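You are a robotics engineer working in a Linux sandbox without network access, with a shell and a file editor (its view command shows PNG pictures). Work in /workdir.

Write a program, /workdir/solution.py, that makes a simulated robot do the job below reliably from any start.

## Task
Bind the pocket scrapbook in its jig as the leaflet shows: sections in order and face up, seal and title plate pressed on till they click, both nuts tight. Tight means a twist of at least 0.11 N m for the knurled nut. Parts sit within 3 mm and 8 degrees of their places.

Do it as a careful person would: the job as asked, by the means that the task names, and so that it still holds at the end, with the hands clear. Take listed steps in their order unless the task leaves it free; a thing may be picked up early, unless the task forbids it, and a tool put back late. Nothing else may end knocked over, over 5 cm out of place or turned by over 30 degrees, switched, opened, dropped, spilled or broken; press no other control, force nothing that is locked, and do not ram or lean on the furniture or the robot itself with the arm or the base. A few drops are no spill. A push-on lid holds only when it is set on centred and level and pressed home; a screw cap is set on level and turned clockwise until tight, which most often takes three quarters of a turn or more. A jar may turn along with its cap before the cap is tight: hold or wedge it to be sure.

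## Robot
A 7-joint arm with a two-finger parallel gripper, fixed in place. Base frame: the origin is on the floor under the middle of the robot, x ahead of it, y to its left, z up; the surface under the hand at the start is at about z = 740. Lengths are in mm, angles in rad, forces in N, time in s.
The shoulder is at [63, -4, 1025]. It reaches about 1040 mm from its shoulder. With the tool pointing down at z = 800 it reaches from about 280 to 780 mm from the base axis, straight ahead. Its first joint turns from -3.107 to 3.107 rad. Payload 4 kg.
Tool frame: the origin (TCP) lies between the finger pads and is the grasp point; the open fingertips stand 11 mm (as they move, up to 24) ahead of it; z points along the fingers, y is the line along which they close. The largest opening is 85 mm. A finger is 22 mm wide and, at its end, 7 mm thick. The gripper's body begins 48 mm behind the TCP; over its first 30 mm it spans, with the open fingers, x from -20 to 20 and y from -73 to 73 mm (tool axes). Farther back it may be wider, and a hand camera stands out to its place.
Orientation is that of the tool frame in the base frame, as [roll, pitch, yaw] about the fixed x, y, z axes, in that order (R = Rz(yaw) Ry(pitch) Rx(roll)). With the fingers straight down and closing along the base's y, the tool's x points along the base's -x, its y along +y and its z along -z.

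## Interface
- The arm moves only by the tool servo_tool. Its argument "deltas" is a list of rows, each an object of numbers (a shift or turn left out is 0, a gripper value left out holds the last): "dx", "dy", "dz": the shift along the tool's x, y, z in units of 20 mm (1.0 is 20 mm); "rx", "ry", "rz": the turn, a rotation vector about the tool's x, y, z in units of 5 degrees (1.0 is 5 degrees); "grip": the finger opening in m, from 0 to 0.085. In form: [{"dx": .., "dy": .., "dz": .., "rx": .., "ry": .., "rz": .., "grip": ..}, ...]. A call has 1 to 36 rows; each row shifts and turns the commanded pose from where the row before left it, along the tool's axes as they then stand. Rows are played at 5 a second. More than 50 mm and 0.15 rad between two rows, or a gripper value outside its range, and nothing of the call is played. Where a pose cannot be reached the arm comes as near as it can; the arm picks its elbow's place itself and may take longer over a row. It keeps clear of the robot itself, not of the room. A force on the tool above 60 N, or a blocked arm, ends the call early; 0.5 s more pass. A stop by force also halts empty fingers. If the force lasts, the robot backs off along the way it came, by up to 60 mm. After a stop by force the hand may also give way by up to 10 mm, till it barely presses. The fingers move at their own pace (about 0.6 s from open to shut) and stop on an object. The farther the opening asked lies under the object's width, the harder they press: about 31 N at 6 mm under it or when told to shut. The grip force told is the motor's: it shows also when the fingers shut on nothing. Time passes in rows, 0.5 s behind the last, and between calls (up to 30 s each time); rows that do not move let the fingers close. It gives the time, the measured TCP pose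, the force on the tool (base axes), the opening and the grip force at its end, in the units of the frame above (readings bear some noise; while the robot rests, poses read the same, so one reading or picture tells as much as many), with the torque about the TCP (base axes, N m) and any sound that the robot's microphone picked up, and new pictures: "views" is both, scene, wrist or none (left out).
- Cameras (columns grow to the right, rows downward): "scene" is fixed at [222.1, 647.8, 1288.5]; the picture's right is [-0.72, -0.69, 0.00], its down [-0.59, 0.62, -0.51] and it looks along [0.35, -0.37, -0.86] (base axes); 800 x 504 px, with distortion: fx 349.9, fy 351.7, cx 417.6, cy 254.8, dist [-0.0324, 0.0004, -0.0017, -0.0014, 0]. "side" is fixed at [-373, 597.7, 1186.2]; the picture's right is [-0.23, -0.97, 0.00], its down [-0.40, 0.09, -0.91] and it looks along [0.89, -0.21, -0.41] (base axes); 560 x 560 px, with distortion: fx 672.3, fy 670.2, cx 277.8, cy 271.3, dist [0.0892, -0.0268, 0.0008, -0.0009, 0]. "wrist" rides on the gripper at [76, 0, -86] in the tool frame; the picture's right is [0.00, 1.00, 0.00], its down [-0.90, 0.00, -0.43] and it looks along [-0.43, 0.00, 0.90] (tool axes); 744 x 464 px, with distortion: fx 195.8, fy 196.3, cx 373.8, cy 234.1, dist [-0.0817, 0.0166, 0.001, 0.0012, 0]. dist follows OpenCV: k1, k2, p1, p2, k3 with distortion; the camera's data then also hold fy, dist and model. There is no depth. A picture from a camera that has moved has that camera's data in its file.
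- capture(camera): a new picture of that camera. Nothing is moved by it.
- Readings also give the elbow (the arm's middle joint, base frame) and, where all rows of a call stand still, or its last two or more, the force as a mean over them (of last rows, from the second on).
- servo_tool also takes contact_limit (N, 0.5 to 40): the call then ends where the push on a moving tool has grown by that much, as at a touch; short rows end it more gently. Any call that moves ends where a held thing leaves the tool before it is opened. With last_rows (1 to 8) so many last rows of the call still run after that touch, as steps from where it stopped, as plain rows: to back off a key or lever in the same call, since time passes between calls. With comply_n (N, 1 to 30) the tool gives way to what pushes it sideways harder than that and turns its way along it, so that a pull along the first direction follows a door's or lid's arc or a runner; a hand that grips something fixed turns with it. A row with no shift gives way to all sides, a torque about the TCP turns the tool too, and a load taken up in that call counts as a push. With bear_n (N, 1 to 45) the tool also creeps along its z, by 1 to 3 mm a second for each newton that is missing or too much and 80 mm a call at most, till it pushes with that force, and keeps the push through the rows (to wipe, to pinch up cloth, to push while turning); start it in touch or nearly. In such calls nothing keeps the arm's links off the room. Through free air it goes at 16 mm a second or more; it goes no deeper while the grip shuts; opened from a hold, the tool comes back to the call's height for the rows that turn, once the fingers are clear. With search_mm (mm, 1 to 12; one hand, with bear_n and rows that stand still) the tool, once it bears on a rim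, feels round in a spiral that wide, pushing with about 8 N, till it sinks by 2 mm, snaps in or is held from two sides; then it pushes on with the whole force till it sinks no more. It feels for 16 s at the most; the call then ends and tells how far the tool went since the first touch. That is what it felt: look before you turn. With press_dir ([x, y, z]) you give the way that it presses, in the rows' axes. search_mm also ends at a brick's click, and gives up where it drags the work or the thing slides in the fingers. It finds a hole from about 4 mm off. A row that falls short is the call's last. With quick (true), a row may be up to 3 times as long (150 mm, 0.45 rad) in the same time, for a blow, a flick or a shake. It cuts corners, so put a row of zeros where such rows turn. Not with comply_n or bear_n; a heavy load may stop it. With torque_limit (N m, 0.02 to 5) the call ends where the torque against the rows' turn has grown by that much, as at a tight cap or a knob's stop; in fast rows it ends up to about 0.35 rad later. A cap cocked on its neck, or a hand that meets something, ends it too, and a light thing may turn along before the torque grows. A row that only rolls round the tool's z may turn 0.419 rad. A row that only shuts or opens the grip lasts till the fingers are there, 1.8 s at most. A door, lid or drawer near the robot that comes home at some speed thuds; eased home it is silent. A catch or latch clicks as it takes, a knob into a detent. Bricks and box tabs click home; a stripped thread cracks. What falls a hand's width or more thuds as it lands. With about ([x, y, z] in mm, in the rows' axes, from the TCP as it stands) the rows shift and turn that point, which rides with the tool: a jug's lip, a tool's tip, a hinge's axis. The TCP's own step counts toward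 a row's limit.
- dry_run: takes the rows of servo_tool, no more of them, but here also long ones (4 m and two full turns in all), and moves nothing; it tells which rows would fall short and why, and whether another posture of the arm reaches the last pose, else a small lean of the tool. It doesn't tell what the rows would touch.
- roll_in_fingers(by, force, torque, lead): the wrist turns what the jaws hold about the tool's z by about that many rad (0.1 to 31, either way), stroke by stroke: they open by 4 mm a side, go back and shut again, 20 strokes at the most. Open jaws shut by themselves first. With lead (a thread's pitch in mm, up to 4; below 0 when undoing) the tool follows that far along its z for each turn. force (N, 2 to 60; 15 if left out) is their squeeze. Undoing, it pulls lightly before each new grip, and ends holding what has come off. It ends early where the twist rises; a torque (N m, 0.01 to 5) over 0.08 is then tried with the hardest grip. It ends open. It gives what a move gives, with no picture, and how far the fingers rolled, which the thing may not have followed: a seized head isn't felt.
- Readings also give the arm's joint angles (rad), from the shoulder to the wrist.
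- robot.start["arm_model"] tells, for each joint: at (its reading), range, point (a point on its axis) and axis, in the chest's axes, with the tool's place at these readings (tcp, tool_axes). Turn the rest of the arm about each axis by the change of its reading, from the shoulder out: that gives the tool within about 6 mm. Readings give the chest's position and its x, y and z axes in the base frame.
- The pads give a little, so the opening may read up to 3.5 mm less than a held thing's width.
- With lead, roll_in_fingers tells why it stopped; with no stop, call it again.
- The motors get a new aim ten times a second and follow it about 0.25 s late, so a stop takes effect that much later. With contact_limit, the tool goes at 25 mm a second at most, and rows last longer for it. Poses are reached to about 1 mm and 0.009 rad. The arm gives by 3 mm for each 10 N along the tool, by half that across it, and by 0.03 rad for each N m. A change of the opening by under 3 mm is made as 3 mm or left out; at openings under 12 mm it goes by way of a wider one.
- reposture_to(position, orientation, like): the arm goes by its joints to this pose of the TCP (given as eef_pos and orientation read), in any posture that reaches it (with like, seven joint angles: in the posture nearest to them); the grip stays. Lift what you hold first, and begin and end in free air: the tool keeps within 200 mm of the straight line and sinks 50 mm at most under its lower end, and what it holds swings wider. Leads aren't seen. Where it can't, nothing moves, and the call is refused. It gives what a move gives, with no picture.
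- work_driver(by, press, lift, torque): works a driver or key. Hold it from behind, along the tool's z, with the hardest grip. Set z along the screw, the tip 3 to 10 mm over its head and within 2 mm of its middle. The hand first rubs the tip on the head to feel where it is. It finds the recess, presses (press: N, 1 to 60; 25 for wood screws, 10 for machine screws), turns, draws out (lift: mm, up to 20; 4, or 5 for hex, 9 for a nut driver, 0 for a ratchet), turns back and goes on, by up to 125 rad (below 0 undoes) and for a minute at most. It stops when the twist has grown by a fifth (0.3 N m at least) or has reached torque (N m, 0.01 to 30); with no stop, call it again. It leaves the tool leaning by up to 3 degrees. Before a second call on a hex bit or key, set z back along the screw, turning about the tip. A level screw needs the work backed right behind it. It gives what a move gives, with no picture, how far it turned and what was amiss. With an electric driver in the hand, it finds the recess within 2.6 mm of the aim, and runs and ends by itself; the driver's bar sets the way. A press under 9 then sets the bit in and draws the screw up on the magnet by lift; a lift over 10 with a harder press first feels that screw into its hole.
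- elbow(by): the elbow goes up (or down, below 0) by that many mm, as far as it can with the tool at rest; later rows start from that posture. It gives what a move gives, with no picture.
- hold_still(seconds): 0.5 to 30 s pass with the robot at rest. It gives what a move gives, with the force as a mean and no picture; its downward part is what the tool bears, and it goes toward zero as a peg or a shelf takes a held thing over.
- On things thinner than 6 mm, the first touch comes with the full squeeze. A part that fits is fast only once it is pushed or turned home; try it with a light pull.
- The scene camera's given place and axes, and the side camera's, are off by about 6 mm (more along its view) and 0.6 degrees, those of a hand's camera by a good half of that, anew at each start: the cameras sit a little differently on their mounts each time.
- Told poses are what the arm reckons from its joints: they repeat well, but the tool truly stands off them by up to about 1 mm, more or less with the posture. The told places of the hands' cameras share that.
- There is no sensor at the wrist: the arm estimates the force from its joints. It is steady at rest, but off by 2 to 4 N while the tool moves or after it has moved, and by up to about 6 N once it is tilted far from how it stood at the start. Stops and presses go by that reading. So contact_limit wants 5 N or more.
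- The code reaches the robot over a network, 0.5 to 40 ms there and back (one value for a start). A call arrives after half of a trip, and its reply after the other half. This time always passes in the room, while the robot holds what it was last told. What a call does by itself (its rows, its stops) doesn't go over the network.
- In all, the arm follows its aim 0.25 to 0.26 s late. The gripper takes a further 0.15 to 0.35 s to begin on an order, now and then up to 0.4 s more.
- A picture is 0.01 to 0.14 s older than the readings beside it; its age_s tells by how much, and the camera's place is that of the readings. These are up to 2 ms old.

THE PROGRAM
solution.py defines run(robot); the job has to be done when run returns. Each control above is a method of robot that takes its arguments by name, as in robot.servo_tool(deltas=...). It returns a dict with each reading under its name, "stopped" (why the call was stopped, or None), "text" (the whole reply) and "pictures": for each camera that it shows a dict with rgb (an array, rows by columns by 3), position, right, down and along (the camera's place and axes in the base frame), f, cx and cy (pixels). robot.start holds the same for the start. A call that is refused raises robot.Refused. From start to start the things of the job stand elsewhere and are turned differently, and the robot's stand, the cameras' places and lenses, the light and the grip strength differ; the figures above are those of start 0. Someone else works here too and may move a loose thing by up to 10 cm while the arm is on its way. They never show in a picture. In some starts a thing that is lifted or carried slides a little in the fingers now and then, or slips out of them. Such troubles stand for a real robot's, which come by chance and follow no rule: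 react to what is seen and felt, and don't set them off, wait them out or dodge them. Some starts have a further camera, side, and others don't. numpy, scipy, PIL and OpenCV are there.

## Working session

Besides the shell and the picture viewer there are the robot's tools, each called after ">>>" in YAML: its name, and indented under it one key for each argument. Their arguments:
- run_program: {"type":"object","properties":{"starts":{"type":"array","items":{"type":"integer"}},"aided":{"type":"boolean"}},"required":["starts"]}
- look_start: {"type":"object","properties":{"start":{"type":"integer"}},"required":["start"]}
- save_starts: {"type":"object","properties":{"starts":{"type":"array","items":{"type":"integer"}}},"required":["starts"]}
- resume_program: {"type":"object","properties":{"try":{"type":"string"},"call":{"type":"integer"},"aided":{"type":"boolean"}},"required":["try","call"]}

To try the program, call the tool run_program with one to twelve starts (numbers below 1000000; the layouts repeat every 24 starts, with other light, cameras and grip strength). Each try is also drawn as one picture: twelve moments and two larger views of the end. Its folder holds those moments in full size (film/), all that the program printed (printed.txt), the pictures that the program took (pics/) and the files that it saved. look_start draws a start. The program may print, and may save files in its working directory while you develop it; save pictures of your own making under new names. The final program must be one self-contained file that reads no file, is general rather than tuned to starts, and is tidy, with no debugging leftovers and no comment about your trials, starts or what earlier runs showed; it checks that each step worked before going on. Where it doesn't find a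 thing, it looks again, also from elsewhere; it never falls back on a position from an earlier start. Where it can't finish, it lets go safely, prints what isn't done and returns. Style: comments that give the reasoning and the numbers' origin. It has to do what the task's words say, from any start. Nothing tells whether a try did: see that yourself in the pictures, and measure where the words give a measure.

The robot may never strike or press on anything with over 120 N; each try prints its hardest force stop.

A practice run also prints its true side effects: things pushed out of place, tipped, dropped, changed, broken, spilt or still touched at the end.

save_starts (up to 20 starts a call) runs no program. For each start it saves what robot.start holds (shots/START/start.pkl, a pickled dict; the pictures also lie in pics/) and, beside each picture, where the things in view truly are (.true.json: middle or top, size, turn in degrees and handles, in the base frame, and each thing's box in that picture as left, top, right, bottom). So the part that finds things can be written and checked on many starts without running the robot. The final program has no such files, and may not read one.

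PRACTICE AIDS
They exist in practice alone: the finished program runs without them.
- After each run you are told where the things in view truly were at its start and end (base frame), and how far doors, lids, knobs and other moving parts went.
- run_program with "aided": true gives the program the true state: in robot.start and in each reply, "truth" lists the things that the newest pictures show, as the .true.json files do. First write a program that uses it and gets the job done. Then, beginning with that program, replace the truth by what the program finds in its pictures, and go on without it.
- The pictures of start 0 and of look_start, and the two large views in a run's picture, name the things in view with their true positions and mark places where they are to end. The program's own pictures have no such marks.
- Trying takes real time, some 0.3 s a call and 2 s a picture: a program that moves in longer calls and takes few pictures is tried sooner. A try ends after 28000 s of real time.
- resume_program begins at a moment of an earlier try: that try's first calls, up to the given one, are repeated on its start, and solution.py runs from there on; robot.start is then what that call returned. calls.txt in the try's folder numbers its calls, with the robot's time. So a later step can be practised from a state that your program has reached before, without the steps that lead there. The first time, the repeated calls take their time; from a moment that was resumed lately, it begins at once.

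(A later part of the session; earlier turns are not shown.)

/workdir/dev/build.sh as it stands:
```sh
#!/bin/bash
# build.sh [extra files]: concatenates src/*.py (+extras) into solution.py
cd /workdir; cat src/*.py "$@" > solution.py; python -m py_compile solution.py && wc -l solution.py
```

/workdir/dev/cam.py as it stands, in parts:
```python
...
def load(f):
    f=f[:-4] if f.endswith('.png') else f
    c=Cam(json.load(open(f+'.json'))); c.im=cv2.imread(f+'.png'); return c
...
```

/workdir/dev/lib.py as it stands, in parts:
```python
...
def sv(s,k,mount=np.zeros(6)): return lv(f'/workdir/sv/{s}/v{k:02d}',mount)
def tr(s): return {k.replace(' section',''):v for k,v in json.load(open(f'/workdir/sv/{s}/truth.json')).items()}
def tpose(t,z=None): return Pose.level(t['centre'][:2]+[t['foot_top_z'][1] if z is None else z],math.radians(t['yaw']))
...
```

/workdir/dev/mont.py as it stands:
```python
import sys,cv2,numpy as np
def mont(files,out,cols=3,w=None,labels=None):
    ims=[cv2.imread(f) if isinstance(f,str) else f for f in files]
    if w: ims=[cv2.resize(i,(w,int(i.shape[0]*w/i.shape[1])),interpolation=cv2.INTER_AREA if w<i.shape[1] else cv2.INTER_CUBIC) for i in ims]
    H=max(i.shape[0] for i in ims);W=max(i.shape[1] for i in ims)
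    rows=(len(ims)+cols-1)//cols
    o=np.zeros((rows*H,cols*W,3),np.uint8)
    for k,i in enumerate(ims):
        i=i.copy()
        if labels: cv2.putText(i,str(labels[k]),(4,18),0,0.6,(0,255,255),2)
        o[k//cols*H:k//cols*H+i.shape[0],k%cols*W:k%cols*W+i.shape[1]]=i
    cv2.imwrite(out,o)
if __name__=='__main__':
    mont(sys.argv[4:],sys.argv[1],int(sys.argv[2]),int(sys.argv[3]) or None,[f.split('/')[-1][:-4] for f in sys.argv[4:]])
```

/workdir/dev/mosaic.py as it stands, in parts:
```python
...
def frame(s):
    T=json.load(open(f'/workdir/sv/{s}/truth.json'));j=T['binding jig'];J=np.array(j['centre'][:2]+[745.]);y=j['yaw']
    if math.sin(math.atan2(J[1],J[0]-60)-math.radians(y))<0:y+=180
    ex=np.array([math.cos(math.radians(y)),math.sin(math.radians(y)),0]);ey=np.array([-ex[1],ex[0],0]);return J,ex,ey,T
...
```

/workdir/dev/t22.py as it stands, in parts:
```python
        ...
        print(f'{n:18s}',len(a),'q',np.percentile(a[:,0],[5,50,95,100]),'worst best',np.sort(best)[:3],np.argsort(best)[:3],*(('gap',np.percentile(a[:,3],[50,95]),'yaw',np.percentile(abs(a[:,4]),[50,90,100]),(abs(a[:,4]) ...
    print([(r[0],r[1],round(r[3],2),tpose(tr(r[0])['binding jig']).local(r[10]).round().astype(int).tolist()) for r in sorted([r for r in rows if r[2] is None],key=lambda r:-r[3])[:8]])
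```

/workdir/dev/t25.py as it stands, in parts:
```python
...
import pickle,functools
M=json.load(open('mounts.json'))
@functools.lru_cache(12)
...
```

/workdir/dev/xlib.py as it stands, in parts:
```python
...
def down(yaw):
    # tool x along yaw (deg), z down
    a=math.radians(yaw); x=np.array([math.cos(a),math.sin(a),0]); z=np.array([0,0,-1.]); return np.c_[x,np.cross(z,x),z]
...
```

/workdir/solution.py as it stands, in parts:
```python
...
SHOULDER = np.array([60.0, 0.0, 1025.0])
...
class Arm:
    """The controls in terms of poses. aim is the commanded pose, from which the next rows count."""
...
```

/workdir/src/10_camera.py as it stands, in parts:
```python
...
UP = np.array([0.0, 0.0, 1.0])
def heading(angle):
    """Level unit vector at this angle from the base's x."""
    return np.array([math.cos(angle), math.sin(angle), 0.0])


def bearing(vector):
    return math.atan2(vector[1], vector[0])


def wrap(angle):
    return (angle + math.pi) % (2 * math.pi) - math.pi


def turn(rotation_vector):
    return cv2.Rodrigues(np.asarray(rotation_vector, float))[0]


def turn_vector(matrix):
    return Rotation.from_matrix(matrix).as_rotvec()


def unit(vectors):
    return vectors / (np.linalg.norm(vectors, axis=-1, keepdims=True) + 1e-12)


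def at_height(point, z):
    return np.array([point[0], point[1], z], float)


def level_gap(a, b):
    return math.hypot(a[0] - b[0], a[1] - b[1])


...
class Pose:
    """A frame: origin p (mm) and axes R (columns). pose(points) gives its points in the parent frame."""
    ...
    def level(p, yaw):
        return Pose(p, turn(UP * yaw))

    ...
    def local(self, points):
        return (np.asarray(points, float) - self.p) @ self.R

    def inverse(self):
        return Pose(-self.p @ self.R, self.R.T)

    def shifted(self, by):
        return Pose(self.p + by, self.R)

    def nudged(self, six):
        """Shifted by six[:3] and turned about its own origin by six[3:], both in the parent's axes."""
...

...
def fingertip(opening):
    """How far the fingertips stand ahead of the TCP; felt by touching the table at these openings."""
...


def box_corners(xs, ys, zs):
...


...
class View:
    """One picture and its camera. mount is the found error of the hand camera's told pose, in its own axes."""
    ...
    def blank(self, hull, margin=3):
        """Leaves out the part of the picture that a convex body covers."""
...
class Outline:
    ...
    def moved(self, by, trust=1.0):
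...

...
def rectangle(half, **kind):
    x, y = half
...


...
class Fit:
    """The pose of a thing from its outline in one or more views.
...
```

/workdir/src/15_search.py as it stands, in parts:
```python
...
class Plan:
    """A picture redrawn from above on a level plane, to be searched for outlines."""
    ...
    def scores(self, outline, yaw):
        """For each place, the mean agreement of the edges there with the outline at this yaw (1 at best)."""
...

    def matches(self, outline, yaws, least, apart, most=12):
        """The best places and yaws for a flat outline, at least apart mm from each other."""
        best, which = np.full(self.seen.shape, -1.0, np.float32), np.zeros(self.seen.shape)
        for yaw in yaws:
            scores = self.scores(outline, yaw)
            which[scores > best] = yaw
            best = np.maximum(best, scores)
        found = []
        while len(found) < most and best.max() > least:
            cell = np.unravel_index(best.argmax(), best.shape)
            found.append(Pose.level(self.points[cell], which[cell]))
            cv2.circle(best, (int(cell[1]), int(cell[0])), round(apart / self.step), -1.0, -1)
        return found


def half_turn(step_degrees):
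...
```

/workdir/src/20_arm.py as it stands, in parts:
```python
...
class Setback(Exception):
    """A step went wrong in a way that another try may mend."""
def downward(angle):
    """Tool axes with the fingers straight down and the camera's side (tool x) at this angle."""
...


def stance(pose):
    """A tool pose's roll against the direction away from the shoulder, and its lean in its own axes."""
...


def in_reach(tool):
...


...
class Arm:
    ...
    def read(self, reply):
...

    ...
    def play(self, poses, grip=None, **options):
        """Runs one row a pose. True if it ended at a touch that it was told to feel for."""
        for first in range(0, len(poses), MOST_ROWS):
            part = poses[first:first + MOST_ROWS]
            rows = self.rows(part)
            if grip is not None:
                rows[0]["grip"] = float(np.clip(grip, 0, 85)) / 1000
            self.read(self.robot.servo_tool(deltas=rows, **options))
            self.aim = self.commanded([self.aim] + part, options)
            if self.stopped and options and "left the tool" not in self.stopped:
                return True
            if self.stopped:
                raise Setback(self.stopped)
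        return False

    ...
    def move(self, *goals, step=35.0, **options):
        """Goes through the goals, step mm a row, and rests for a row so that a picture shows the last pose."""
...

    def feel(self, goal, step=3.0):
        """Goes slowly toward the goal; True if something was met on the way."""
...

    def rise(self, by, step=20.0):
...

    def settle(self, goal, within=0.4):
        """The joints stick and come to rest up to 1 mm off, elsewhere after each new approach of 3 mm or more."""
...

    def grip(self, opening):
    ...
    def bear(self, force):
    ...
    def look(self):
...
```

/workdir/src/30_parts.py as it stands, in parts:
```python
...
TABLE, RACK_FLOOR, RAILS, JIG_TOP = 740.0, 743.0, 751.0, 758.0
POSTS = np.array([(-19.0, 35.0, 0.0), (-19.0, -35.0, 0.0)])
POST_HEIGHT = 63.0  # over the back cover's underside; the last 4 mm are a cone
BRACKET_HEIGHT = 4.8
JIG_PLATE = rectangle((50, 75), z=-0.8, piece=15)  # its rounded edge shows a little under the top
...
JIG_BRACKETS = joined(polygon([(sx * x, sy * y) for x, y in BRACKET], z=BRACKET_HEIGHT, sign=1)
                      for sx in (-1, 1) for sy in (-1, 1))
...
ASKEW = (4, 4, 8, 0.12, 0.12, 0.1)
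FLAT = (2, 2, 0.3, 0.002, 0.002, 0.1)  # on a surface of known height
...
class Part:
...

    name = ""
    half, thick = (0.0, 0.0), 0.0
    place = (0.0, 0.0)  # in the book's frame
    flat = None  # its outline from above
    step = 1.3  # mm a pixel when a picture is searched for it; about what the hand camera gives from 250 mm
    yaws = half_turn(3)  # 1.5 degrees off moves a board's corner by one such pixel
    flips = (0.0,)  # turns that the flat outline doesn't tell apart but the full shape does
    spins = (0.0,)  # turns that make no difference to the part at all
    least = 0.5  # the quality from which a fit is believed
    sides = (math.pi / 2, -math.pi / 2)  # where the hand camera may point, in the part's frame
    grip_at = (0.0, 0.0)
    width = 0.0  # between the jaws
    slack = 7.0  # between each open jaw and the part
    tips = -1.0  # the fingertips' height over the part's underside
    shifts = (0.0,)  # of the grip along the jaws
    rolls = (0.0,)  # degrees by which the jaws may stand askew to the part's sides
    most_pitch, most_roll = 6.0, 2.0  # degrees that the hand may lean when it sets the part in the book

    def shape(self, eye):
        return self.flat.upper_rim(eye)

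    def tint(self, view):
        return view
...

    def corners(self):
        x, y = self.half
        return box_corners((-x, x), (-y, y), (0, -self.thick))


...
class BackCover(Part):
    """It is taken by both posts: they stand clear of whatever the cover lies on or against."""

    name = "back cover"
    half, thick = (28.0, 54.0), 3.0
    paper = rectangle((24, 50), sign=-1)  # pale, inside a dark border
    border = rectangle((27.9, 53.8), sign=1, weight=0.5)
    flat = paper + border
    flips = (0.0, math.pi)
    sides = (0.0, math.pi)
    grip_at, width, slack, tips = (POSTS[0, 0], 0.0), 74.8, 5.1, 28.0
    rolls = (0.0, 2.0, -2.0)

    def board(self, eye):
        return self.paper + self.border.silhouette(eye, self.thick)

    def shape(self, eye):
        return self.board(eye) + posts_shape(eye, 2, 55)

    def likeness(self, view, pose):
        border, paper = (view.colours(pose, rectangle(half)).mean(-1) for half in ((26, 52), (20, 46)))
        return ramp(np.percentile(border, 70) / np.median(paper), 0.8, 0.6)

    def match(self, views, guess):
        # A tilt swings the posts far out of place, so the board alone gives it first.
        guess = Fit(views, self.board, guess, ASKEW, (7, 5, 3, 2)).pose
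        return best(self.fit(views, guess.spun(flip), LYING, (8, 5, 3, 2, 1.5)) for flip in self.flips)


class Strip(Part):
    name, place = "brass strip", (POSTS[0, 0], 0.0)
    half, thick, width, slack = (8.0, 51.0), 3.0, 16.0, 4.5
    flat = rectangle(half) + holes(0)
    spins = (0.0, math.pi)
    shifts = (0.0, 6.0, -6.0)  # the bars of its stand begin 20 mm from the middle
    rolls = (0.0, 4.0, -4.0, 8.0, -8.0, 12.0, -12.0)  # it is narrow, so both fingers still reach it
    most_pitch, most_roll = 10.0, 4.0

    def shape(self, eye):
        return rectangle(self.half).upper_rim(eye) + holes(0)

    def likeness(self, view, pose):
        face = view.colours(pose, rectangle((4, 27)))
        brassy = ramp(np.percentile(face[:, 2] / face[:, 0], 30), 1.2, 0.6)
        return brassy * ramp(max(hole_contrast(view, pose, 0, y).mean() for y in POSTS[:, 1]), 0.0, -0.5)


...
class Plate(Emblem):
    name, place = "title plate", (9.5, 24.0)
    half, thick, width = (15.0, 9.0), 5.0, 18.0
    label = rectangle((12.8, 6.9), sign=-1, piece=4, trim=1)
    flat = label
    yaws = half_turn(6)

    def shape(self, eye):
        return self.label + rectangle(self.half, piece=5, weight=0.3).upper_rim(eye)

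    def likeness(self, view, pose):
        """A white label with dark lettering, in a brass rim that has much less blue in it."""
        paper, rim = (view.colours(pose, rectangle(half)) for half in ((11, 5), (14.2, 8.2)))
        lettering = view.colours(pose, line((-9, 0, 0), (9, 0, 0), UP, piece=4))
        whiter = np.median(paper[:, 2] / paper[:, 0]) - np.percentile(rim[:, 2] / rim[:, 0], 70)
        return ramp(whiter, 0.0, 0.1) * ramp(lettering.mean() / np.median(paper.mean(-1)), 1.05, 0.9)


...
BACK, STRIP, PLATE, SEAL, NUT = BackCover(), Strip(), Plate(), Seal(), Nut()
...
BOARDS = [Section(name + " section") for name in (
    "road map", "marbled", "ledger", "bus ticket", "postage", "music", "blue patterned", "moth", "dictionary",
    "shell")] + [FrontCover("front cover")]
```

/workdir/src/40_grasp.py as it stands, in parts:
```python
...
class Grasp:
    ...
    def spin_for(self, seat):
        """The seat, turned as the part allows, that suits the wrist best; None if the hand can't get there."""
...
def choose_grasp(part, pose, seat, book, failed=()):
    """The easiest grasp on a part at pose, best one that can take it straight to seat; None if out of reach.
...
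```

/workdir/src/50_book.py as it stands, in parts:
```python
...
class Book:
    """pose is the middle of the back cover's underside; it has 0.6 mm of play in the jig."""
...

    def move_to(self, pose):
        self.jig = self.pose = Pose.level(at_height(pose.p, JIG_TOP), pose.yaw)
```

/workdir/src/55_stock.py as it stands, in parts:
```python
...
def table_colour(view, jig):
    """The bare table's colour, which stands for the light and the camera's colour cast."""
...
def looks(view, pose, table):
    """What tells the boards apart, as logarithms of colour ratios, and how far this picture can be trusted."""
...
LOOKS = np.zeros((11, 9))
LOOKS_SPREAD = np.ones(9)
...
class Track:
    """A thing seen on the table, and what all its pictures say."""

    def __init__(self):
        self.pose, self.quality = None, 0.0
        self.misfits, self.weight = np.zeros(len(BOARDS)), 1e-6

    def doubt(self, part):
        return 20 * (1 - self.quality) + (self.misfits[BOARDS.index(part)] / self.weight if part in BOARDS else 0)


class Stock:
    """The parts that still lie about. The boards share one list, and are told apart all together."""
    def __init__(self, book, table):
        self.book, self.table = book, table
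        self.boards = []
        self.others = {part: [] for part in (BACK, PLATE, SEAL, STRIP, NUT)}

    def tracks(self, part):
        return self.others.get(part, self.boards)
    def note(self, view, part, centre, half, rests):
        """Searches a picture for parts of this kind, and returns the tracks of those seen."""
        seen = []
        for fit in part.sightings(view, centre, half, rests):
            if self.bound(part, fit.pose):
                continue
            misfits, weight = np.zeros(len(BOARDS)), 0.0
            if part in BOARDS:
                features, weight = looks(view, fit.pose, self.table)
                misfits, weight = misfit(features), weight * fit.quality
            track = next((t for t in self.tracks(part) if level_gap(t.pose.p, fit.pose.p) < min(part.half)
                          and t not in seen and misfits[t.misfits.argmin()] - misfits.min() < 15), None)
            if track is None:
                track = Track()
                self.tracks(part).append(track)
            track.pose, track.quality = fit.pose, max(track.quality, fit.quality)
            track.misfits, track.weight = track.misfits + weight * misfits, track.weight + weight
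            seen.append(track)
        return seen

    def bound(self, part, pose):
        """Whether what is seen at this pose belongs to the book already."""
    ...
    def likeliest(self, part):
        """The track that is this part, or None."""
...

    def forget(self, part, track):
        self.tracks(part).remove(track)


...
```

```bash
cd /workdir; cat >> src/55_stock.py <<'E'


def bare_places(view, jig, table, radius):
    """Points of the table between the racks' front and back with nothing within radius."""
    plan = Plan(view, at_height(view.camera.p, TABLE), 300, 2.0)
    hue = np.log(cv2.GaussianBlur(np.maximum(plan.rgb, 0), (0, 0), 1.5) + 8) - np.log(table + 8)
    bare = plan.seen & (plan.steepness < 0.05) & (np.ptp(hue, axis=-1) < 0.2)
    room = plan.step * cv2.distanceTransform(np.pad(bare, 1).astype(np.uint8), cv2.DIST_L2, 5)[1:-1, 1:-1]
    points = plan.points[::8, ::8][room[::8, ::8] > radius]
    return [point for point in points if np.all(np.abs(jig.local(point)[:2]) < (480, 130))]
E
cat > src/60_job.py <<'E'


# ---------------------------------------------------------------- the job

OVER_POSTS = JIG_TOP + POST_HEIGHT + 14  # the height at which fingertips and parts cross the table
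# Places for the TCP in the jig's frame. From 150 mm up the camera shows 300 mm to either side, and from 110 mm
# before the TCP to 185 mm behind it.
RACK_LOOKOUTS = [(-215, -120, 150), (-215, 10, 150), (215, 10, 150), (215, -120, 150)]
LOOKOUTS = [(0, -130, 150), (0, 50, 150), (-270, 50, 160), (-290, -130, 160), (250, -130, 150), (250, 50, 150),
            (0, -60, 230), (-300, -40, 230)]
# Sideways shifts (mm) for further tries at a seat, a little under the 1.3 mm that the posts' cones take up.
NUDGES = [(0, 0, 0), (0, 0, 0), (1.1, 0, 0), (-1.1, 0, 0), (0, 1.1, 0), (0, -1.1, 0)]
SLOT_PITCH = 88.0  # of the boards on a rack
NUT_TORQUE = 0.17  # N m; half as much again as tight
NUT_PITCH, NUT_ENTRY = 1.0, 4.0  # mm a turn, and how far a nut drops over the cone before its thread takes


class Job:
    def __init__(self, robot):
        self.arm = Arm(robot)
        self.book = self.stock = None
        self.grasp = self.held = None  # the grasp in use, and the held part's pose in the tool frame
        self.last_seen = {}  # where to begin looking for a part that is no longer where it was
        self.vacated = []  # poses on the rails from which boards were taken
        self.book_views = []

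    # ------------------------------------------------------------ getting about

    def hang(self, tool):
        """How far the fingers, and what they hold, reach down from the TCP."""
        points = box_corners((-FINGER_HALF, FINGER_HALF), (-45, 45), (fingertip(0),))
        if self.grasp:
            points = np.vstack([points, self.held(self.grasp.part.corners())])
        return tool.p[2] - tool(points)[:, 2].min()

    def travel(self, goal, **options):
        """Up, across above the posts, and down."""
        start = self.arm.aim
        corners = [Pose(at_height(pose.p, max(pose.p[2], OVER_POSTS + self.hang(pose))), pose.R) for pose in (start, goal)]
        self.arm.move(*corners, goal, **options)

    def look_from(self, place):
        jig = self.book.jig
        self.travel(Pose(jig(place), downward(jig.yaw + math.pi / 2)), grip=0)
        return self.arm.look()

    def look_closely(self, point):
        """A picture from 170 mm up with the camera a little beyond the point, so that the fingers hide nothing."""
        x, y, z = self.book.jig.local(point)
        return self.look_from((np.clip(x, -330, 300), min(y - 70, 70), max(z, 0) + 100))

    # ------------------------------------------------------------ finding the jig

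    def unwind(self):
        """Near the last joint's end a pose doesn't tell on which side of it the hand stands."""
        angle = self.arm.reply["joint angles"][6]
        excess = angle - np.clip(angle, -2.4, 2.4)
        start = self.arm.aim
        self.arm.play([start.nudged(np.r_[0, 0, 0, -excess * share * UP]) for share in np.linspace(0, 1, 8)], grip=0)

    def jig_guesses(self, views):
        """Likely poses of the jig, best first. Its y points away from the robot, as the leaflet shows it."""
        fits = []
        for view in views:
            plan = Plan(view, at_height(view.camera.p, JIG_TOP + BRACKET_HEIGHT), 650, 2.0)
            flat = JIG_BRACKETS + JIG_PLATE
            fits += [(plan.score(flat, pose), pose) for pose in plan.matches(flat, half_turn(4), 0.3, 40, 3)]
        poses = [Pose.level(at_height(pose.p, JIG_TOP), pose.yaw) for _, pose in sorted(fits, key=lambda f: -f[0])]
        return [pose.spun(math.pi * (pose.local(SHOULDER)[1] > 0)) for pose in poses
                if 300 < level_gap(pose.p, SHOULDER) < REACH]

    def find_jig(self):
        arm = self.arm
        pictures = arm.robot.start["pictures"]
        views = [View(pictures["scene"]), arm.look()]
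        self.unwind()
        home = arm.aim
        for roll in (None, 0.0, 1.6, -1.6):
            if roll is not None:
                self.travel(Pose(home.p, downward(bearing(home.p - SHOULDER) + roll)))
                views = [arm.look()]
            for guess in self.jig_guesses(views)[:2]:
                self.book = Book(guess)
                high = self.look_from((0, -60, 200))
                for pose in self.jig_guesses([high])[:1]:
                    if self.calibrate(pose, high):
                        self.stock = Stock(self.book, table_colour(high, self.book.jig))
                        return
        raise Setback("the jig is not in sight")

    def calibrate(self, guess, high):
        """Pictures of the jig from several sides and heights give both its pose and the camera's true mount."""
        fit = Fit([high], jig_shape, guess, (10, 10, 15, 0.002, 0.002, 0.1), (8, 5, 3, 2, 1.5))
        if fit.support < 0.5:
            return False
        away, views = bearing(guess.p - SHOULDER), [high]
        for degrees, height in ((90, 105), (30, 105), (-30, 105), (-90, 105), (-90, 40), (30, 40)):
            self.travel(Pose(guess.p + height * UP, downward(away + math.radians(degrees))), grip=70 * (height < 50))
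            views.append(self.arm.look())
        fit = Fit(views, jig_shape, guess, (10, 10, 0.1, 0.002, 0.002, 0.1), (12, 8, 5, 3, 2, 1.5), np.zeros(6))
        if fit.support < 0.5:
            return False
        self.arm.mount, self.book, self.book_views = fit.mount, Book(fit.pose), views[-2:]
        return True

    # ------------------------------------------------------------ finding parts

    def rests(self, part, near):
        """The heights that a part may lie on near this point."""
        rests = [TABLE, RAILS] if part is not BACK else [TABLE + 1, RAILS, RAILS + 10]  # it may lie aslant
        if level_gap(near, self.book.pose.p) < 130 and part in self.last_seen:
            rests += [JIG_TOP + 2, JIG_TOP + self.book.top, JIG_TOP + POST_HEIGHT]
        return rests

    def survey_boards(self):
        """Sees every board, and each once from close by, before the first is named."""
        for place in RACK_LOOKOUTS:
            view = self.look_from(place)
            self.stock.note(view, BOARDS[0], view.camera.p, 260, [RAILS])
        tracks = [track for track in map(self.stock.likeliest, BOARDS) if track]
        for track in sorted(tracks, key=lambda track: -self.book.jig.local(track.pose.p)[0]):
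            self.stock.note(self.look_closely(track.pose.p), BOARDS[0], track.pose.p, 130, [RAILS])

    def find(self, part):
        """The part's track. If there is none, looks round where it was last, then all over the table."""
        if part in self.last_seen and not self.stock.likeliest(part):
            near = self.last_seen[part]
            self.stock.note(self.look_closely(near), part, near, 170, self.rests(part, near))
        start = self.last_seen.get(part, self.book.jig(USUALLY.get(part, (0, 0, 0))))
        for place in sorted(LOOKOUTS, key=lambda place: level_gap(self.book.jig(place), start) + 3 * place[2]):
            if self.stock.likeliest(part):
                break
            view = self.look_from(place)
            self.stock.note(view, part, view.camera.p, 280, self.rests(part, view.camera.p))
        track = self.stock.likeliest(part)
        if track is None:
            raise Setback(f"the {part.name} is not in sight")
        return track

    def measure(self, part, views, guess):
        """A part's full pose from two pictures. One that lies flat at a known height is held to that."""
        tilts = [0.12 if reach > 20 else 0.03 for reach in part.half[::-1]]  # a short side shows no tilt
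        fit = part.fit(views, guess, (4, 4, 6, *tilts, 0.1), (7, 5, 3, 2, 1.5))
        rest = min((TABLE, RACK_FLOOR, RAILS), key=lambda rest: abs(fit.pose.p[2] - part.thick - rest))
        if abs(fit.pose.p[2] - part.thick - rest) < 2 and fit.pose.tilt < (0.03 if part.half[1] > 20 else 0.1):
            fit = part.fit(views, Pose.level(at_height(fit.pose.p, rest + part.thick), fit.pose.yaw), FLAT)
        return fit

    # ------------------------------------------------------------ taking and setting down

    def close_in(self, part, failed):
        """Comes to 30 mm over the part with a grasp for it. It is looked at anew, for it may have been moved."""
        arm, stock = self.arm, self.stock
        for _ in range(10):
            track = self.find(part)
            planned, seat = track.pose, self.book.seat(part)
            grasp = choose_grasp(part, planned, seat, self.book, failed)
            if grasp is None:
                self.rake(part, track)
                continue
            self.travel(grasp.over(planned, 75, 35), grip=grasp.opening)
            views = [arm.look()]
            if track not in stock.note(views[0], part, planned.p, 130, [planned.p[2] - part.thick]):
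                stock.forget(part, track)
                self.last_seen[part] = planned.p
                continue
            track.pose = part.nearest(track.pose, planned)
            if stock.likeliest(part) is not track or not alike(track.pose, planned, 8, 0.2):
                continue
            arm.move(grasp.over(track.pose, 30))
            views.append(arm.look())
            fit = self.measure(part, views, track.pose)
            if fit.quality < part.least:
                track.quality *= 0.7
                continue
            track.pose = fit.pose
            final = choose_grasp(part, fit.pose, seat, self.book, failed)
            if final and alike(final.tool, grasp.tool, 25, 0.25):
                return track, final
            if in_reach(grasp.over(fit.pose)):
                return track, grasp
        raise Setback(f"found no way to take the {part.name}")

    def take(self, part):
        arm, failed = self.arm, []
        for _ in range(4):
            track, grasp = self.close_in(part, failed)
            goal = grasp.over(track.pose)
            arm.settle(grasp.over(track.pose, part.thick + 8 - min(part.tips, 0) + part.stands), within=0.8)
            # The last 2 mm are no loss: there the fingertips may meet what the part lies on.
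            if not arm.feel(goal, step=5) or np.linalg.norm(arm.pose.p - goal.p) < 2:
                arm.grip(part.width - 10)
                if abs(arm.opening - part.width + part.give) < 3:
                    break
                arm.grip(grasp.opening)
            failed.append(goal)
            arm.move(grasp.over(track.pose, 40), step=15)
        else:
            raise Setback(f"the fingers don't get round the {part.name}")
        self.grasp, self.held = grasp, arm.pose.inverse() @ track.pose
        self.held.p[1] = grasp.tool.inverse().p[1]  # the jaws centre it
        self.stock.forget(part, track)
        if part in BOARDS and track.pose.tilt < 0.02 and abs(track.pose.p[2] - part.thick - RAILS) < 1:
            self.vacated.append(track.pose)
        arm.rise(25)
        self.check_hold()

    def check_hold(self):
        """Measures how the part sits in the fingers; it may have slid along them or turned between them."""
        arm, part = self.arm, self.grasp.part
        if arm.opening < part.width - 6:
            raise Setback(f"the {part.name} has left the fingers")
        along = np.abs(heading(self.grasp.side))
        sigma = np.r_[1 + 3 * along[:2], 0.7, 0.05 - 0.035 * along[:2], 0.03]
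        if part.half[1] < 20:
            sigma[3:5] = 0.005
        fit = part.fit([arm.look()], arm.pose @ self.held, sigma, (8, 5, 3, 2, 1.5))
        if fit.support < 0.45:
            raise Setback(f"the {part.name} sits askew in the fingers")
        self.held = arm.pose.inverse() @ fit.pose
        return fit

    def tool_for(self, pose):
        return pose @ self.held.inverse()

    def let_go(self):
        opening, self.grasp = self.grasp.opening, None
        self.arm.grip(opening)

    def spare_place(self):
        """A free pose for the held part, from which an upright hand can take it to the book."""
        part, jig = self.grasp.part, self.book.jig

        def first_usable(poses):
            for pose in sorted(poses, key=lambda pose: level_gap(pose.p, self.arm.pose.p)):
                if in_reach(self.tool_for(pose)) and in_reach(self.tool_for(pose).shifted(30 * UP)):
                    grasp = choose_grasp(part, pose.shifted(8 * unit(at_height(pose.p - SHOULDER, 0))),
                                         self.book.seat(part), self.book)
                    if grasp and grasp.cost == 0 and grasp.spin_for(self.book.seat(part)):
                        return pose
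            return None

        rest = RAILS if part.half[1] > 40 else RACK_FLOOR  # the rails lie 36 mm either side of a board's middle
        taken = [track.pose.p for track in self.stock.boards if track.quality > 0.7]
        spins = (*part.spins, math.pi)
        pose = first_usable(Pose(at_height(slot.p, rest + part.thick), slot.R).spun(spin)
                            for slot in self.vacated for spin in spins
                            if all(level_gap(slot.p, point) > 75 for point in taken))
        return pose or first_usable(Pose.level(at_height(point, TABLE + part.thick), jig.yaw + spin)
                                    for point in self.stock.bare for spin in spins)

    def set_aside(self):
        arm, part = self.arm, self.grasp.part
        pose = self.spare_place()
        if pose is None:
            raise Setback(f"found no free place for the {part.name}")
        self.travel(self.tool_for(pose).shifted(25 * UP))
        arm.feel(self.tool_for(pose).shifted(-3 * UP), step=4)
        self.let_go()
        self.stock.put(part, pose)
        arm.rise(30)

    def fetch(self, part):
        """Gets the part into an upright hand, and returns the turn of its seat that the wrist can reach."""
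        for _ in range(3):
            if not self.grasp:
                self.take(part)
            seat = self.book.seat(part)
            spun = self.grasp.spin_for(seat)
            if spun and self.tool_for(spun).tilt < math.radians(part.most_pitch + 5):
                return spun.yaw - seat.yaw
            self.set_aside()
        raise Setback(f"found no grip on the {part.name} that fits into the book")

    def rake(self, part, track):
        """Draws a board that no grasp reaches along its rails, by two fingertips behind its far side."""
        arm, pose = self.arm, track.pose
        outward = pose.R[:, 0] * np.sign(pose.R[:, 0] @ (pose.p - SHOULDER))
        nearer = [pose.local(other.pose.p) for other in self.stock.boards if other is not track and other.quality > 0.7]
        way = min([SLOT_PITCH] + [abs(x) - 2 * part.half[0] - 25 for x, y, _ in nearer
                                  if abs(y) < 2 * part.half[1] and x * (outward @ pose.R[:, 0]) < 0])
        corner = at_height(pose.p + (part.half[0] + 14) * outward, max(pose.p[2] - part.thick - 3, TABLE + 1.5))
        for degrees in range(10, 51, 5):
            R = downward(bearing(outward)) @ turn((0, math.radians(degrees), 0))
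            start = Pose(corner - R @ (-FINGER_HALF, 0, fingertip(30)), R)
            if in_reach(start) and way > 20:
                self.travel(start.shifted(40 * UP), grip=30)
                if not arm.feel(start, step=5):
                    arm.move(start.shifted(-(way + 14 - 7 * math.tan(math.radians(degrees))) * outward), step=5,
                             contact_limit=12)
                    track.pose = pose.shifted(-way * outward)
                arm.move(arm.aim.shifted(8 * outward + 30 * UP), step=15)
                return
        self.stock.forget(part, track)

    # ------------------------------------------------------------ building the book

    def approach(self):
        """Stops beside the book, where the held part doesn't hide it, and measures where it stands now."""
        arm, book = self.arm, self.book
        part = self.grasp.part
        for _ in range(3):
            over = Pose(at_height(book.seat(part).p, OVER_POSTS + part.thick), book.pose.R).spun(self.spin)
            tool = self.tool_for(over)
            across = tool.R[:, 1] * (1 if tool.R[:, 1] @ book.pose.R[:, 0] > -0.5 else -1)
            views = []
            for aside in (45 * across - 45 * tool.R[:, 0], -70 * across - 45 * tool.R[:, 0]):
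                self.travel(tool.shifted(aside))
                views.append(arm.look())
                views[-1].blank((arm.pose @ self.held)(part.corners()))
                fit = book.fit(views[-1:], book.pose)
                if len(views) == 1 and fit.support > 0.5 and alike(fit.pose, book.pose, 1.5, 0.02):
                    views += self.book_views
                    break
            fit = book.fit(views, book.pose)
            if fit.support > 0.5:
                book.stand_at(fit.pose)
                self.book_views = views
                return
            self.refind_book(views)
        raise Setback("the book is not in sight")

    def refind_book(self, views):
        book, fits = self.book, []
        outline, height = (rectangle(book.layers[0].half), min(book.top, 50)) if book.layers else (JIG_BRACKETS, 0)
        for view in views:
            plan = Plan(view, at_height(book.pose.p, JIG_TOP + height), 200, 1.3)
            for pose in plan.matches(outline, book.pose.yaw + half_turn(3) - math.pi / 2, 0.25, 25, 5):
                fits.append(book.fit(views, Pose(at_height(pose.p, JIG_TOP), pose.R)))
        if fits:
            book.stand_at(max(fits, key=lambda fit: fit.support * fit.shown).pose)

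    def offer(self, height, nudge):
        """Holds the part this high over its seat, lined up with it; returns the tool's pose at the seat."""
        part = self.grasp.part
        self.approach()
        seat = self.book.seat(part).shifted(self.book.pose.R @ nudge).spun(self.spin)
        self.arm.move(self.tool_for(seat).shifted((OVER_POSTS - JIG_TOP - self.book.top) * UP))
        self.arm.move(self.tool_for(seat).shifted((height + 5) * UP), step=15)
        self.check_hold()
        self.arm.settle(self.tool_for(seat).shifted(height * UP))
        return self.tool_for(seat)

    def short_of(self, seated):
        return self.arm.pose.p[2] - seated.p[2]

    def view_book(self):
        """Lifts the open hand off the book and looks at it from two sides."""
        arm, book = self.arm, self.book
        arm.move(Pose(at_height(arm.aim.p, OVER_POSTS + 20), arm.aim.R))
        self.book_views = [arm.look()]
        arm.move(arm.aim.shifted(book.pose.R @ (-45, 0, 0) - 30 * arm.aim.R[:, 0]))
        self.book_views.append(arm.look())
        return self.book_views

    def lay_back_cover(self):
        arm, book = self.arm, self.book
        self.spin = self.fetch(BACK)
        for nudge in NUDGES:
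            seated = self.offer(BRACKET_HEIGHT + 3, 0.7 * np.array(nudge))
            arm.feel(seated.shifted(-3 * UP), step=2)
            if self.short_of(seated) < 1.8:
                break
            arm.rise(15)
        self.let_go()
        fit = BACK.fit(self.view_book(), book.seat(BACK), ASKEW)
        # On a bracket's top one side would lie 5 mm high, a tilt of 0.045 at the least.
        if fit.quality < BACK.least or not alike(fit.pose, book.seat(BACK), 2.5, 0.025):
            self.stock.put(BACK, fit.pose)
            raise Setback("the back cover doesn't lie between the brackets")
        book.layers.append(BACK)
        book.stand_at(fit.pose)

    def thread(self, part):
        """Slides a board or the strip down the posts."""
        arm, book = self.arm, self.book
        self.spin = self.fetch(part)
        free = POST_HEIGHT - book.top
        for nudge in NUDGES:
            seated = self.offer(free + 3, nudge)
            if not arm.feel(seated.shifted((free - 7) * UP), step=2):
                break
            arm.rise(12)
        else:
            raise Setback(f"the {part.name} doesn't go onto the posts")
        arm.feel(seated.shifted(-2 * UP), step=5)
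        seat = book.seat(part)
        self.let_go()
        for _ in range(3):
            fit = part.fit(self.view_book(), seat, (2, 2, 5, 0.05, 0.1, 0.03), (8, 5, 3, 2, 1.5))
            if fit.support > 0.4 and alike(fit.pose, seat, 3, 0.06):
                book.layers.append(part)
                return
            self.push_down(book.pose((POSTS[0, 0] + 3, 0, book.top + part.thick)), [10])
        self.last_seen[part] = seat.p
        raise Setback(f"the {part.name} doesn't lie flat in the book")

    def push_down(self, point, forces):
        """Presses on a point of the book with shut fingers, harder and harder until a click is heard."""
        arm = self.arm
        tool = Pose(point + fingertip(0) * UP, downward(self.book.pose.yaw))
        self.travel(Pose(at_height(tool.p, OVER_POSTS + fingertip(0)), tool.R), grip=0)
        arm.feel(tool.shifted(-3 * UP), step=4)
        for force in forces:
            arm.bear(force)
            if arm.clicked:
                break
        arm.rise(15)

    def press_on(self, part):
        arm = self.arm
        self.spin = self.fetch(part)
        for nudge in NUDGES:
            seated = self.offer(6, nudge)
            arm.clicked = False
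            arm.feel(seated.shifted(-3 * UP), step=2)
            for force in (12, 22, 30):
                if not arm.clicked:
                    arm.bear(force)
            if arm.clicked:
                break
            arm.rise(12)
        else:
            raise Setback(f"the {part.name} doesn't click")
        arm.bear(3)
        self.let_go()
        self.view_book()

    def screw_on(self):
        arm, book = self.arm, self.book
        self.spin = self.fetch(NUT)
        free = POST_HEIGHT - book.top
        for nudge in NUDGES:
            seated = self.offer(free + 3, nudge)
            touched = arm.feel(seated.shifted((free - NUT_ENTRY - 2.5) * UP), step=2)
            if touched and self.short_of(seated) < free - NUT_ENTRY / 2:
                break
            arm.rise(12)
        else:
            raise Setback("the nut doesn't go onto its post")
        entered, rolled = arm.pose.p[2], 0.0
        self.grasp = None
        for _ in range(4):
            arm.roll(by=15, lead=NUT_PITCH, torque=NUT_TORQUE)
            rolled += arm.reply["fingers rolled"]
            if arm.stopped:
                break
        if "torque asked" not in arm.stopped or entered - arm.pose.p[2] < 4:
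            raise Setback("the nut isn't tight")
        book.nuts.append(POSTS[len(book.nuts)])
        self.view_book()

    # ------------------------------------------------------------ setbacks

    def recover(self):
        """After a setback: notes where a lost part went, and lifts the hand clear."""
        arm = self.arm
        if self.grasp and (arm.opening < self.grasp.part.width - 6 or "left the tool" in arm.stopped):
            self.last_seen[self.grasp.part] = (arm.pose @ self.held).p
            self.grasp = None
        arm.feel(Pose(at_height(arm.aim.p, max(arm.aim.p[2], OVER_POSTS + self.hang(arm.aim))), arm.aim.R), step=5)
        if self.grasp:
            self.set_aside()

    def attempt(self, step, *arguments):
        for _ in range(8):
            try:
                step(*arguments)
                return True
            except Setback as setback:
                print("setback:", setback)
            for _ in range(3):
                try:
                    self.recover()
                    break
                except Setback as setback:
                    print("setback:", setback)
        return False


def alike(a, b, mm, rad):
    return np.linalg.norm(a.p - b.p) < mm and np.linalg.norm(turn_vector(a.R.T @ b.R)) < rad


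USUALLY = {BACK: (-215, -120, 0), PLATE: (0, -130, 0), SEAL: (0, -130, 0), STRIP: (0, 50, 0), NUT: (0, 50, 0)}


def run(robot):
    job = Job(robot)
    steps = [("finding the jig", job.find_jig), ("back cover", job.lay_back_cover),
             ("telling the sections apart", job.survey_boards),
             *((board.name, job.thread, board) for board in BOARDS),
             ("title plate", job.press_on, PLATE), ("seal", job.press_on, SEAL), ("brass strip", job.thread, STRIP),
             ("first nut", job.screw_on), ("second nut", job.screw_on)]
    while steps and job.attempt(*steps[0][1:]):
        steps.pop(0)
    job.attempt(job.arm.rise, 60)
    print("Not done: " + ", ".join(step[0] for step in steps) if steps else "The scrapbook is bound.")
E
python - <<'E'
s=open('/workdir/src/15_search.py').read()
s=s.replace('''    def matches(self''','''    def score(self, outline, pose):
        return self.scores(outline, pose.yaw).flat[np.linalg.norm(self.points - pose.p, axis=-1).argmin()]

    def matches(self''')
open('/workdir/src/15_search.py','w').write(s)
s=open('/workdir/src/30_parts.py').read()
s=s.replace('''    shifts = (0.0,)  # of''','''    stands = 0.0  # what stands up from its top face
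    give = 0.0
    shifts = (0.0,)  # of''')
s=s.replace("74.8, 5.1, 28.0\n","74.8, 5.1, 28.0\n    stands = 32.0\n")
s=s.replace('''    def corners(self):''','''    def nearest(self, pose, other):
        """Of the poses that look the same as pose, the one turned most like other."""
        return min((pose.spun(turned) for turned in self.twins), key=lambda p: abs(wrap(p.yaw - other.yaw)))

    def corners(self):''')
s=s.replace('''    spins = (0.0,)  # turns that make no difference to the part at all
''','''    twins = (0.0,)  # turns that no picture tells apart
    spins = (0.0,)  # turns that make no difference to the part at all
''').replace("    spins = (0.0, math.pi)\n","    twins = spins = (0.0, math.pi)\n").replace("    yaws = half_turn(6)\n","    yaws = half_turn(6)\n    twins = (0.0, math.pi)\n")
open('/workdir/src/30_parts.py','w').write(s)
s=open('/workdir/src/50_book.py').read()
s=s.replace("def move_to(self, pose):","def stand_at(self, pose):")
open('/workdir/src/50_book.py','w').write(s)
E
```

```text
(no output)
```

```bash
cd /workdir; python - <<'E'
s=open('src/55_stock.py').read()
s=s.replace('''    def __init__(self):
        self.pose, self.quality = None, 0.0
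''','''    def __init__(self, pose, quality=0.0):
        self.pose, self.quality = pose, quality
        self.strikes = 0  # close looks that didn't bear it out
''').replace('''        return 20 * (1 - self.quality) + (self.misfits[BOARDS.index(part)] / self.weight if part in BOARDS else 0)''','''        unlike = self.misfits[BOARDS.index(part)] / self.weight if part in BOARDS else 0.0
        return unlike + 20 * (1 - self.quality) + 8 * self.strikes''')
s=s.replace('''        self.boards = []
''','''        self.boards = []
        self.last_seen = {}  # the poses of parts that are no longer where they were
        self.bare = []  # free places on the table
''')
s=s.replace('''                track = Track()
''','''                track = Track(self.last_seen.get(part, self.book.pose))
''').replace("track.pose, track.quality = fit.pose, max(","track.pose, track.quality = part.nearest(fit.pose, track.pose), max(")
s=s.replace('''    def forget(self, part, track):
        self.tracks(part).remove(track)
''','''    def put(self, part, track, pose):
        track.pose = pose
        self.tracks(part).append(track)

    def forget(self, part, track):
        self.tracks(part).remove(track)
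''')
open('src/55_stock.py','w').write(s)
s=open('src/60_job.py').read()
s=s.replace("        self.last_seen = {}  # where to begin looking for a part that is no longer where it was\n","        self.track = None  # what was known of the held part\n        self.spin = 0.0  # of its seat\n")
s=s.replace("self.last_seen[part] = planned.p","stock.last_seen[part] = planned").replace("self.last_seen[part] = seat.p","self.stock.last_seen[part] = seat").replace("self.last_seen[self.grasp.part] = (arm.pose @ self.held).p","self.stock.last_seen[self.grasp.part] = arm.pose @ self.held")
s=s.replace("near = self.last_seen[part]","near = self.stock.last_seen[part].p").replace("start = self.last_seen.get(part, self.book.jig(USUALLY.get(part, (0, 0, 0))))","start = self.stock.last_seen.get(part, self.book.jig @ Pose(USUALLY.get(part, (0, 0, 0)))).p").replace("in self.last_seen","in self.stock.last_seen")
s=s.replace("            track.pose = part.nearest(track.pose, planned)\n","").replace("track.quality *= 0.7","track.strikes += 1")
s=s.replace("self.grasp, self.held = grasp, arm.pose.inverse() @ track.pose","self.grasp, self.held, self.track = grasp, arm.pose.inverse() @ track.pose, track")
s=s.replace("self.stock.put(part, pose)","self.stock.put(part, self.track, pose)").replace("self.stock.put(BACK, fit.pose)","self.stock.put(BACK, self.track, fit.pose)")
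s=s.replace('''260, [RAILS])
''','''260, [RAILS])
            self.stock.bare += bare_places(view, self.book.jig, self.stock.table, 64)
''')
open('src/60_job.py','w').write(s)
E
cd dev; cat > t26.py <<'E'
from lib import *
import pickle,functools
M=json.load(open('mounts.json'))
@functools.lru_cache(12)
def V(s,k): return sv(s,k,np.array(M[str(s)]))
def JJ(s): J=tpose(tr(s)['binding jig'],758); return J.spun(math.pi) if s in(8,11) else J
TB={s:table_colour(V(s,1),JJ(s)) for s in range(24)}
N=[b.name.replace(' section','') for b in BOARDS]
R=pickle.load(open('det2_board.pkl','rb'))
for r in R: r['x'],r['w']=looks(V(r['s'],r['k']),Pose(r['p'],r['R']),TB[r['s']])
T=[r for r in R if r['n'] and r['w']>0 and r['q']>.6]
mu=np.array([np.median([r['x'] for r in T if r['n']==n],0) for n in N]); res=np.array([r['x']-mu[N.index(r['n'])] for r in T]); sd=res.std(0)
print(mu,sd); s=open('../src/55_stock.py').read()
import re
s=re.sub(r"LOOKS = np.*?\nLOOKS_SPREAD = np.*?\n","LOOKS = np.array([\n"+"".join("    ("+", ".join(f"{v:.2f}" for v in m)+f"),  # {n}\n" for m,n in zip(mu,N))+"])\nLOOKS_SPREAD = np.array(("+", ".join(f"{v:.2f}" for v in sd)+"))\n",s,flags=re.S)
open('../src/55_stock.py','w').write(s); LOOKS,LOOKS_SPREAD=mu,sd
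c=lambda x:2.5*np.log1p(((x-mu)/sd)**2/4).sum(-1)
print('true',np.percentile([c(r['x'])[N.index(r['n'])] for r in T],[50,90,99,100]),'false',np.percentile([c(r['x']).min() for r in R if not r['n']],[0,5,20,50]))
for s in range(24):
    P=[JJ(s).local(p)[:2] for k in (8,9,6) for p in bare_places(V(s,k),JJ(s),TB[s],64)]; P8=bare_places(V(s,8),JJ(s),TB[s],64)
    print(s,len(P8),len(P),np.min(P,0) if P else '',np.max(P,0) if P else '',end=' | ')
E
python t26.py
```

```text
[[ 0.05  0.05  0.15  0.13  0.    0.01  0.31 -2.96  0.32]
 [ 0.88 -0.29  0.81 -0.37 -0.35  0.18 -0.06 -1.69  0.43]
 [-0.26 -0.24  0.63 -0.2   0.01 -0.    0.11 -2.96  0.41]
 [ 0.03 -0.39  0.26 -0.49  0.1  -0.02  0.26 -2.51  0.37]
 [ 0.21  0.37 -0.64  0.26 -0.13 -0.11  0.12 -2.12  0.38]
 [ 0.1  -0.15  0.08 -0.23 -0.01  0.02  0.31 -2.76  0.18]
 [-0.37  0.19 -0.64  0.16  0.18 -0.04  0.25 -2.72  0.48]
 [ 0.21 -0.38  0.2  -0.18 -0.03  0.08  0.15 -2.37  0.53]
 [ 0.06  0.02  0.03 -0.04 -0.01  0.01  0.05 -3.2   0.11]
 [ 0.1   0.11  0.55 -0.44 -0.02 -0.04  0.37 -3.27  0.42]
 [-0.2  -0.1   0.12 -0.38  0.33 -0.06 -0.81 -1.77  0.22]] [0.07 0.09 0.15 0.15 0.03 0.05 0.26 0.54 0.08]
true [ 2.75  7.35 15.91 22.42] false [ 3.69  4.69  6.76 11.29]
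0 33 68 [-475.96 -121.19] [-411.8   119.06] | 1 50 97 [-477.06 -127.89] [-396.48  114.91] | 2 24 54 [-476.86 -128.14] [-412.04  115.66] | 3 10 21 [-471.9  -122.35] [-404.01  121.04] | 4 44 62 [-470.5  -127.93] [-405.41   66.77] | 5 8 19 [-479.52  -84.77] [-462.41  119.74] | 6 39 88 [-473.96 -122.9 ] [-377.64  121.83] | 7 5 5 [-479.19  -85.83] [-447.37  -66.57] | 8 38 77 [-474.57 -129.67] [-409.18  117.24] | 9 41 81 [-476.94 -128.58] [-411.76  116.21] | 10 2 24 [-478.83 -123.28] [-379.59  127.74] | 11 48 119 [-478.11 -129.5 ] [-171.87  126.15] | 12 24 62 [-478.28 -129.3 ] [-104.93  125.5 ] | 13 56 82 [-478.21 -129.86] [-353.76  124.69] | 14 11 61 [-476.15  -36.77] [-249.87  121.62] | 15 50 93 [-474.23 -122.71] [-409.84  119.21] | 16 32 67 [-478.17 -125.98] [-429.46  117.64] | 17 0 34 [-478.16   24.4 ] [-382.16  120.4 ] | 18 30 66 [-479.1  -129.35] [-433.84   98.6 ] | 19 3 23 [-478.44 -113.96] [477.67 129.73] | 20 20 28 [-476.93 -126.7 ] [-443.31  116.88] | 21 50 97 [-476.49 -122.83] [-364.49  121.41] | 22 52 70 [-475.82 -117.13] [-379.71  125.77] | 23 49 112 [-476.47 -126.76] [-393.41   76.88] | 
```

```bash
cd /workdir; python - <<'E'
s=open('src/55_stock.py').read()
s=s.replace('''    points = plan.points[::8, ::8][room[::8, ::8] > radius]
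''','''    # A wall beyond the table's rim is as plain as the table, but doesn't join up with what lies round the racks.
    patches = cv2.connectedComponents((room > 3).astype(np.uint8))[1]
    table_top = np.isin(patches, patches[(room > 3) & (np.abs(jig.local(plan.points)[..., 0]) < 330)])
    points = plan.points[::8, ::8][(table_top & (room > radius))[::8, ::8]]
''')
open('src/55_stock.py','w').write(s)
E
cat > dev/log.py <<'E'


# ---- dev logging
import json,os,sys,time,traceback
np.set_printoptions(precision=2,suppress=True,linewidth=200)
_n=[0]; _J=[None]; _L=open('log.txt','w')
def log(*a):
    j=_J[0]; print(f"[{j.arm.reply['time_s']:.0f} c{j.arm.calls} v{_n[0]}]" if j else '',*a,file=_L,flush=True)
def save(view,tag,arm=None):
    f=f'v{_n[0]:03d}_{tag}'; _n[0]+=1
    cv2.imwrite(f+'.png',view.rgb[...,::-1].astype(np.uint8),[cv2.IMWRITE_PNG_COMPRESSION,1])
    R=view.told.R
    d=dict(position=view.told.p.tolist(),right=R[:,0].tolist(),down=R[:,1].tolist(),along=R[:,2].tolist(),f=view.focal[0],fy=view.focal[1],cx=view.middle[0],cy=view.middle[1],dist=view.dist.tolist(),opening=view.opening)
    d.update(eef=view.tool.p.tolist(),ori=Rotation.from_matrix(view.tool.R).as_euler('xyz').tolist(),mount=list(map(float,arm.mount)))
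    json.dump(d,open(f+'.json','w')); view.name=f; return view
def P(p,ref=None):
    if ref is None and _J[0].book: ref=_J[0].book.jig
    q=ref.inverse()@p if ref else p
    return f"({q.p[0]:.1f},{q.p[1]:.1f},{p.p[2]:.1f} y{math.degrees(q.yaw):.1f} t{math.degrees(q.tilt):.1f})"
def hook(cls,name,after=None,before=None):
    old=getattr(cls,name) if cls else globals()[name]
    def new(*a,**k):
        if before: before(*a,**k)
        r=old(*a,**k)
        if after: after(r,*a,**k)
        return r
    if cls: setattr(cls,name,new)
    else: globals()[name]=new
Arm.calls=-1
def _read(r,self,reply):
    self.calls+=1
    if self.stopped and 'as much as was asked' not in self.stopped: log('STOP',self.stopped[:110],P(self.pose),reply['force'],self.opening)
    if 'heard' in reply.get('text',''): log('HEARD',[l for l in reply['text'].splitlines() if 'heard' in l],reply['force'])
hook(Arm,'read',_read)
def _look(r,self):
    self.calls+=1; f=sys._getframe(2); f=f.f_back if f.f_code.co_name=='look_from' else f
    save(r,f.f_code.co_name,self)
hook(Arm,'look',_look)
def _init(r,self,robot): _J[0]=self
hook(Job,'__init__',_init)
hook(Job,'calibrate',lambda r,self,*a:log('cal',r,self.book.jig.p,round(math.degrees(self.book.jig.yaw),2),self.arm.mount*[1,1,1,57.3,57.3,57.3]))
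hook(Job,'attempt',before=lambda self,step,*a:log('==',step.__name__,*[getattr(x,'name',x) for x in a],f'cpu {time.process_time():.0f}'))
def _ci(r,self,part,failed):
    t,g=r; log(' grasp',part.name,P(t.pose),'side',round(math.degrees(g.side)),'cost',g.cost,'lean',np.degrees(stance(g.tool)[1][:2]).round(),'roll',round(math.degrees(stance(g.over(t.pose))[0])),'doubt',round(t.doubt(part),1))
hook(Job,'close_in',_ci)
_D=open('data.jsonl','w')
def rec(kind,view,part,pose,**k):
    print(json.dumps(dict(kind=kind,view=view.name,part=part.name,p=pose.p.tolist(),R=pose.R.tolist(),table=_J[0].stock.table.tolist(),**k)),file=_D,flush=True)
def _me(r,self,part,views,guess):
    log('  measure q',round(r.quality,2),P(r.pose),'from',P(guess))
    for v in views: rec('measure',v,part,r.pose,q=r.quality)
hook(Job,'measure',_me)
def _note(r,self,view,part,centre,half,rests):
    for t in r: rec('note',view,part,t.pose,q=t.quality)
    if part not in BOARDS: log('  note',part.name,[(P(t.pose),round(t.quality,2)) for t in r])
hook(Stock,'note',_note)
def _sb(r,self):
    for b in BOARDS:
        t=self.stock.likeliest(b)
        log('  ',b.name,*((P(t.pose),'q',round(t.quality,2),'doubt',round(t.doubt(b),1),'next',round(min(t.doubt(o) for o in BOARDS if o is not b),1),'rival',round(min(o.doubt(b) for o in self.stock.boards if o is not t),1)) if t else ('NONE',)))
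    log('   tracks',len(self.stock.boards),'bare',len(self.stock.bare))
hook(Job,'survey_boards',_sb)
def _ch(r,self):
    d=self.grasp.tool@self.held; log('  hold',d.p,np.degrees(turn_vector(d.R)),'sup',round(r.support,2),'op',self.arm.opening); rec('held',r.edges[0].view,self.grasp.part,r.pose,q=r.quality)
hook(Job,'check_hold',_ch)
_J0=[None]
def _sa(self,pose):
    if _J0[0] is None: _J0[0]=self.jig
    log('  book',P(pose,_J0[0]))
hook(Book,'stand_at',before=_sa)
def _feel(r,self,goal,**k):
    if r or sys._getframe(2).f_code.co_name not in('take','recover'): log('  feel',sys._getframe(2).f_code.co_name,r,'above goal',round(self.pose.p[2]-goal.p[2],1),'side',(self.pose.p-goal.p)[:2],'F',self.reply['force'])
hook(Arm,'feel',_feel)
hook(Arm,'bear',lambda r,self,force:log('  bear',force,round(self.pose.p[2],1),self.reply['force'],self.clicked))
hook(Arm,'roll',lambda r,self,**k:log('  roll',P(self.pose),[l for l in self.reply['text'].splitlines() if any(w in l for w in('rolled','stroke','stopped'))],[k for k in self.reply if 'roll' in k]))
hook(Job,'set_aside',lambda r,self:log(' set aside at',P(self.track.pose)))
hook(Job,'rake',lambda r,self,part,track:log(' raked to',P(track.pose)))
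hook(Job,'refind_book',lambda r,*a:log(' REFIND BOOK'))
hook(Job,'push_down',lambda r,*a:log(' PUSH DOWN'))
hook(Stock,'forget',lambda r,self,part,track:sys._getframe(2).f_code.co_name!='take' and log('  FORGET',part.name,P(track.pose)))
_oi=Setback.__init__
def _si(self,m): log('SETBACK',m); _oi(self,m)
Setback.__init__=_si
_run=run
def run(robot):
    try: _run(robot)
    except Exception: log(traceback.format_exc()); raise
    log('END',f'cpu {time.process_time():.0f}')
E
dev/build.sh dev/log.py
```

```text
1677 solution.py
```

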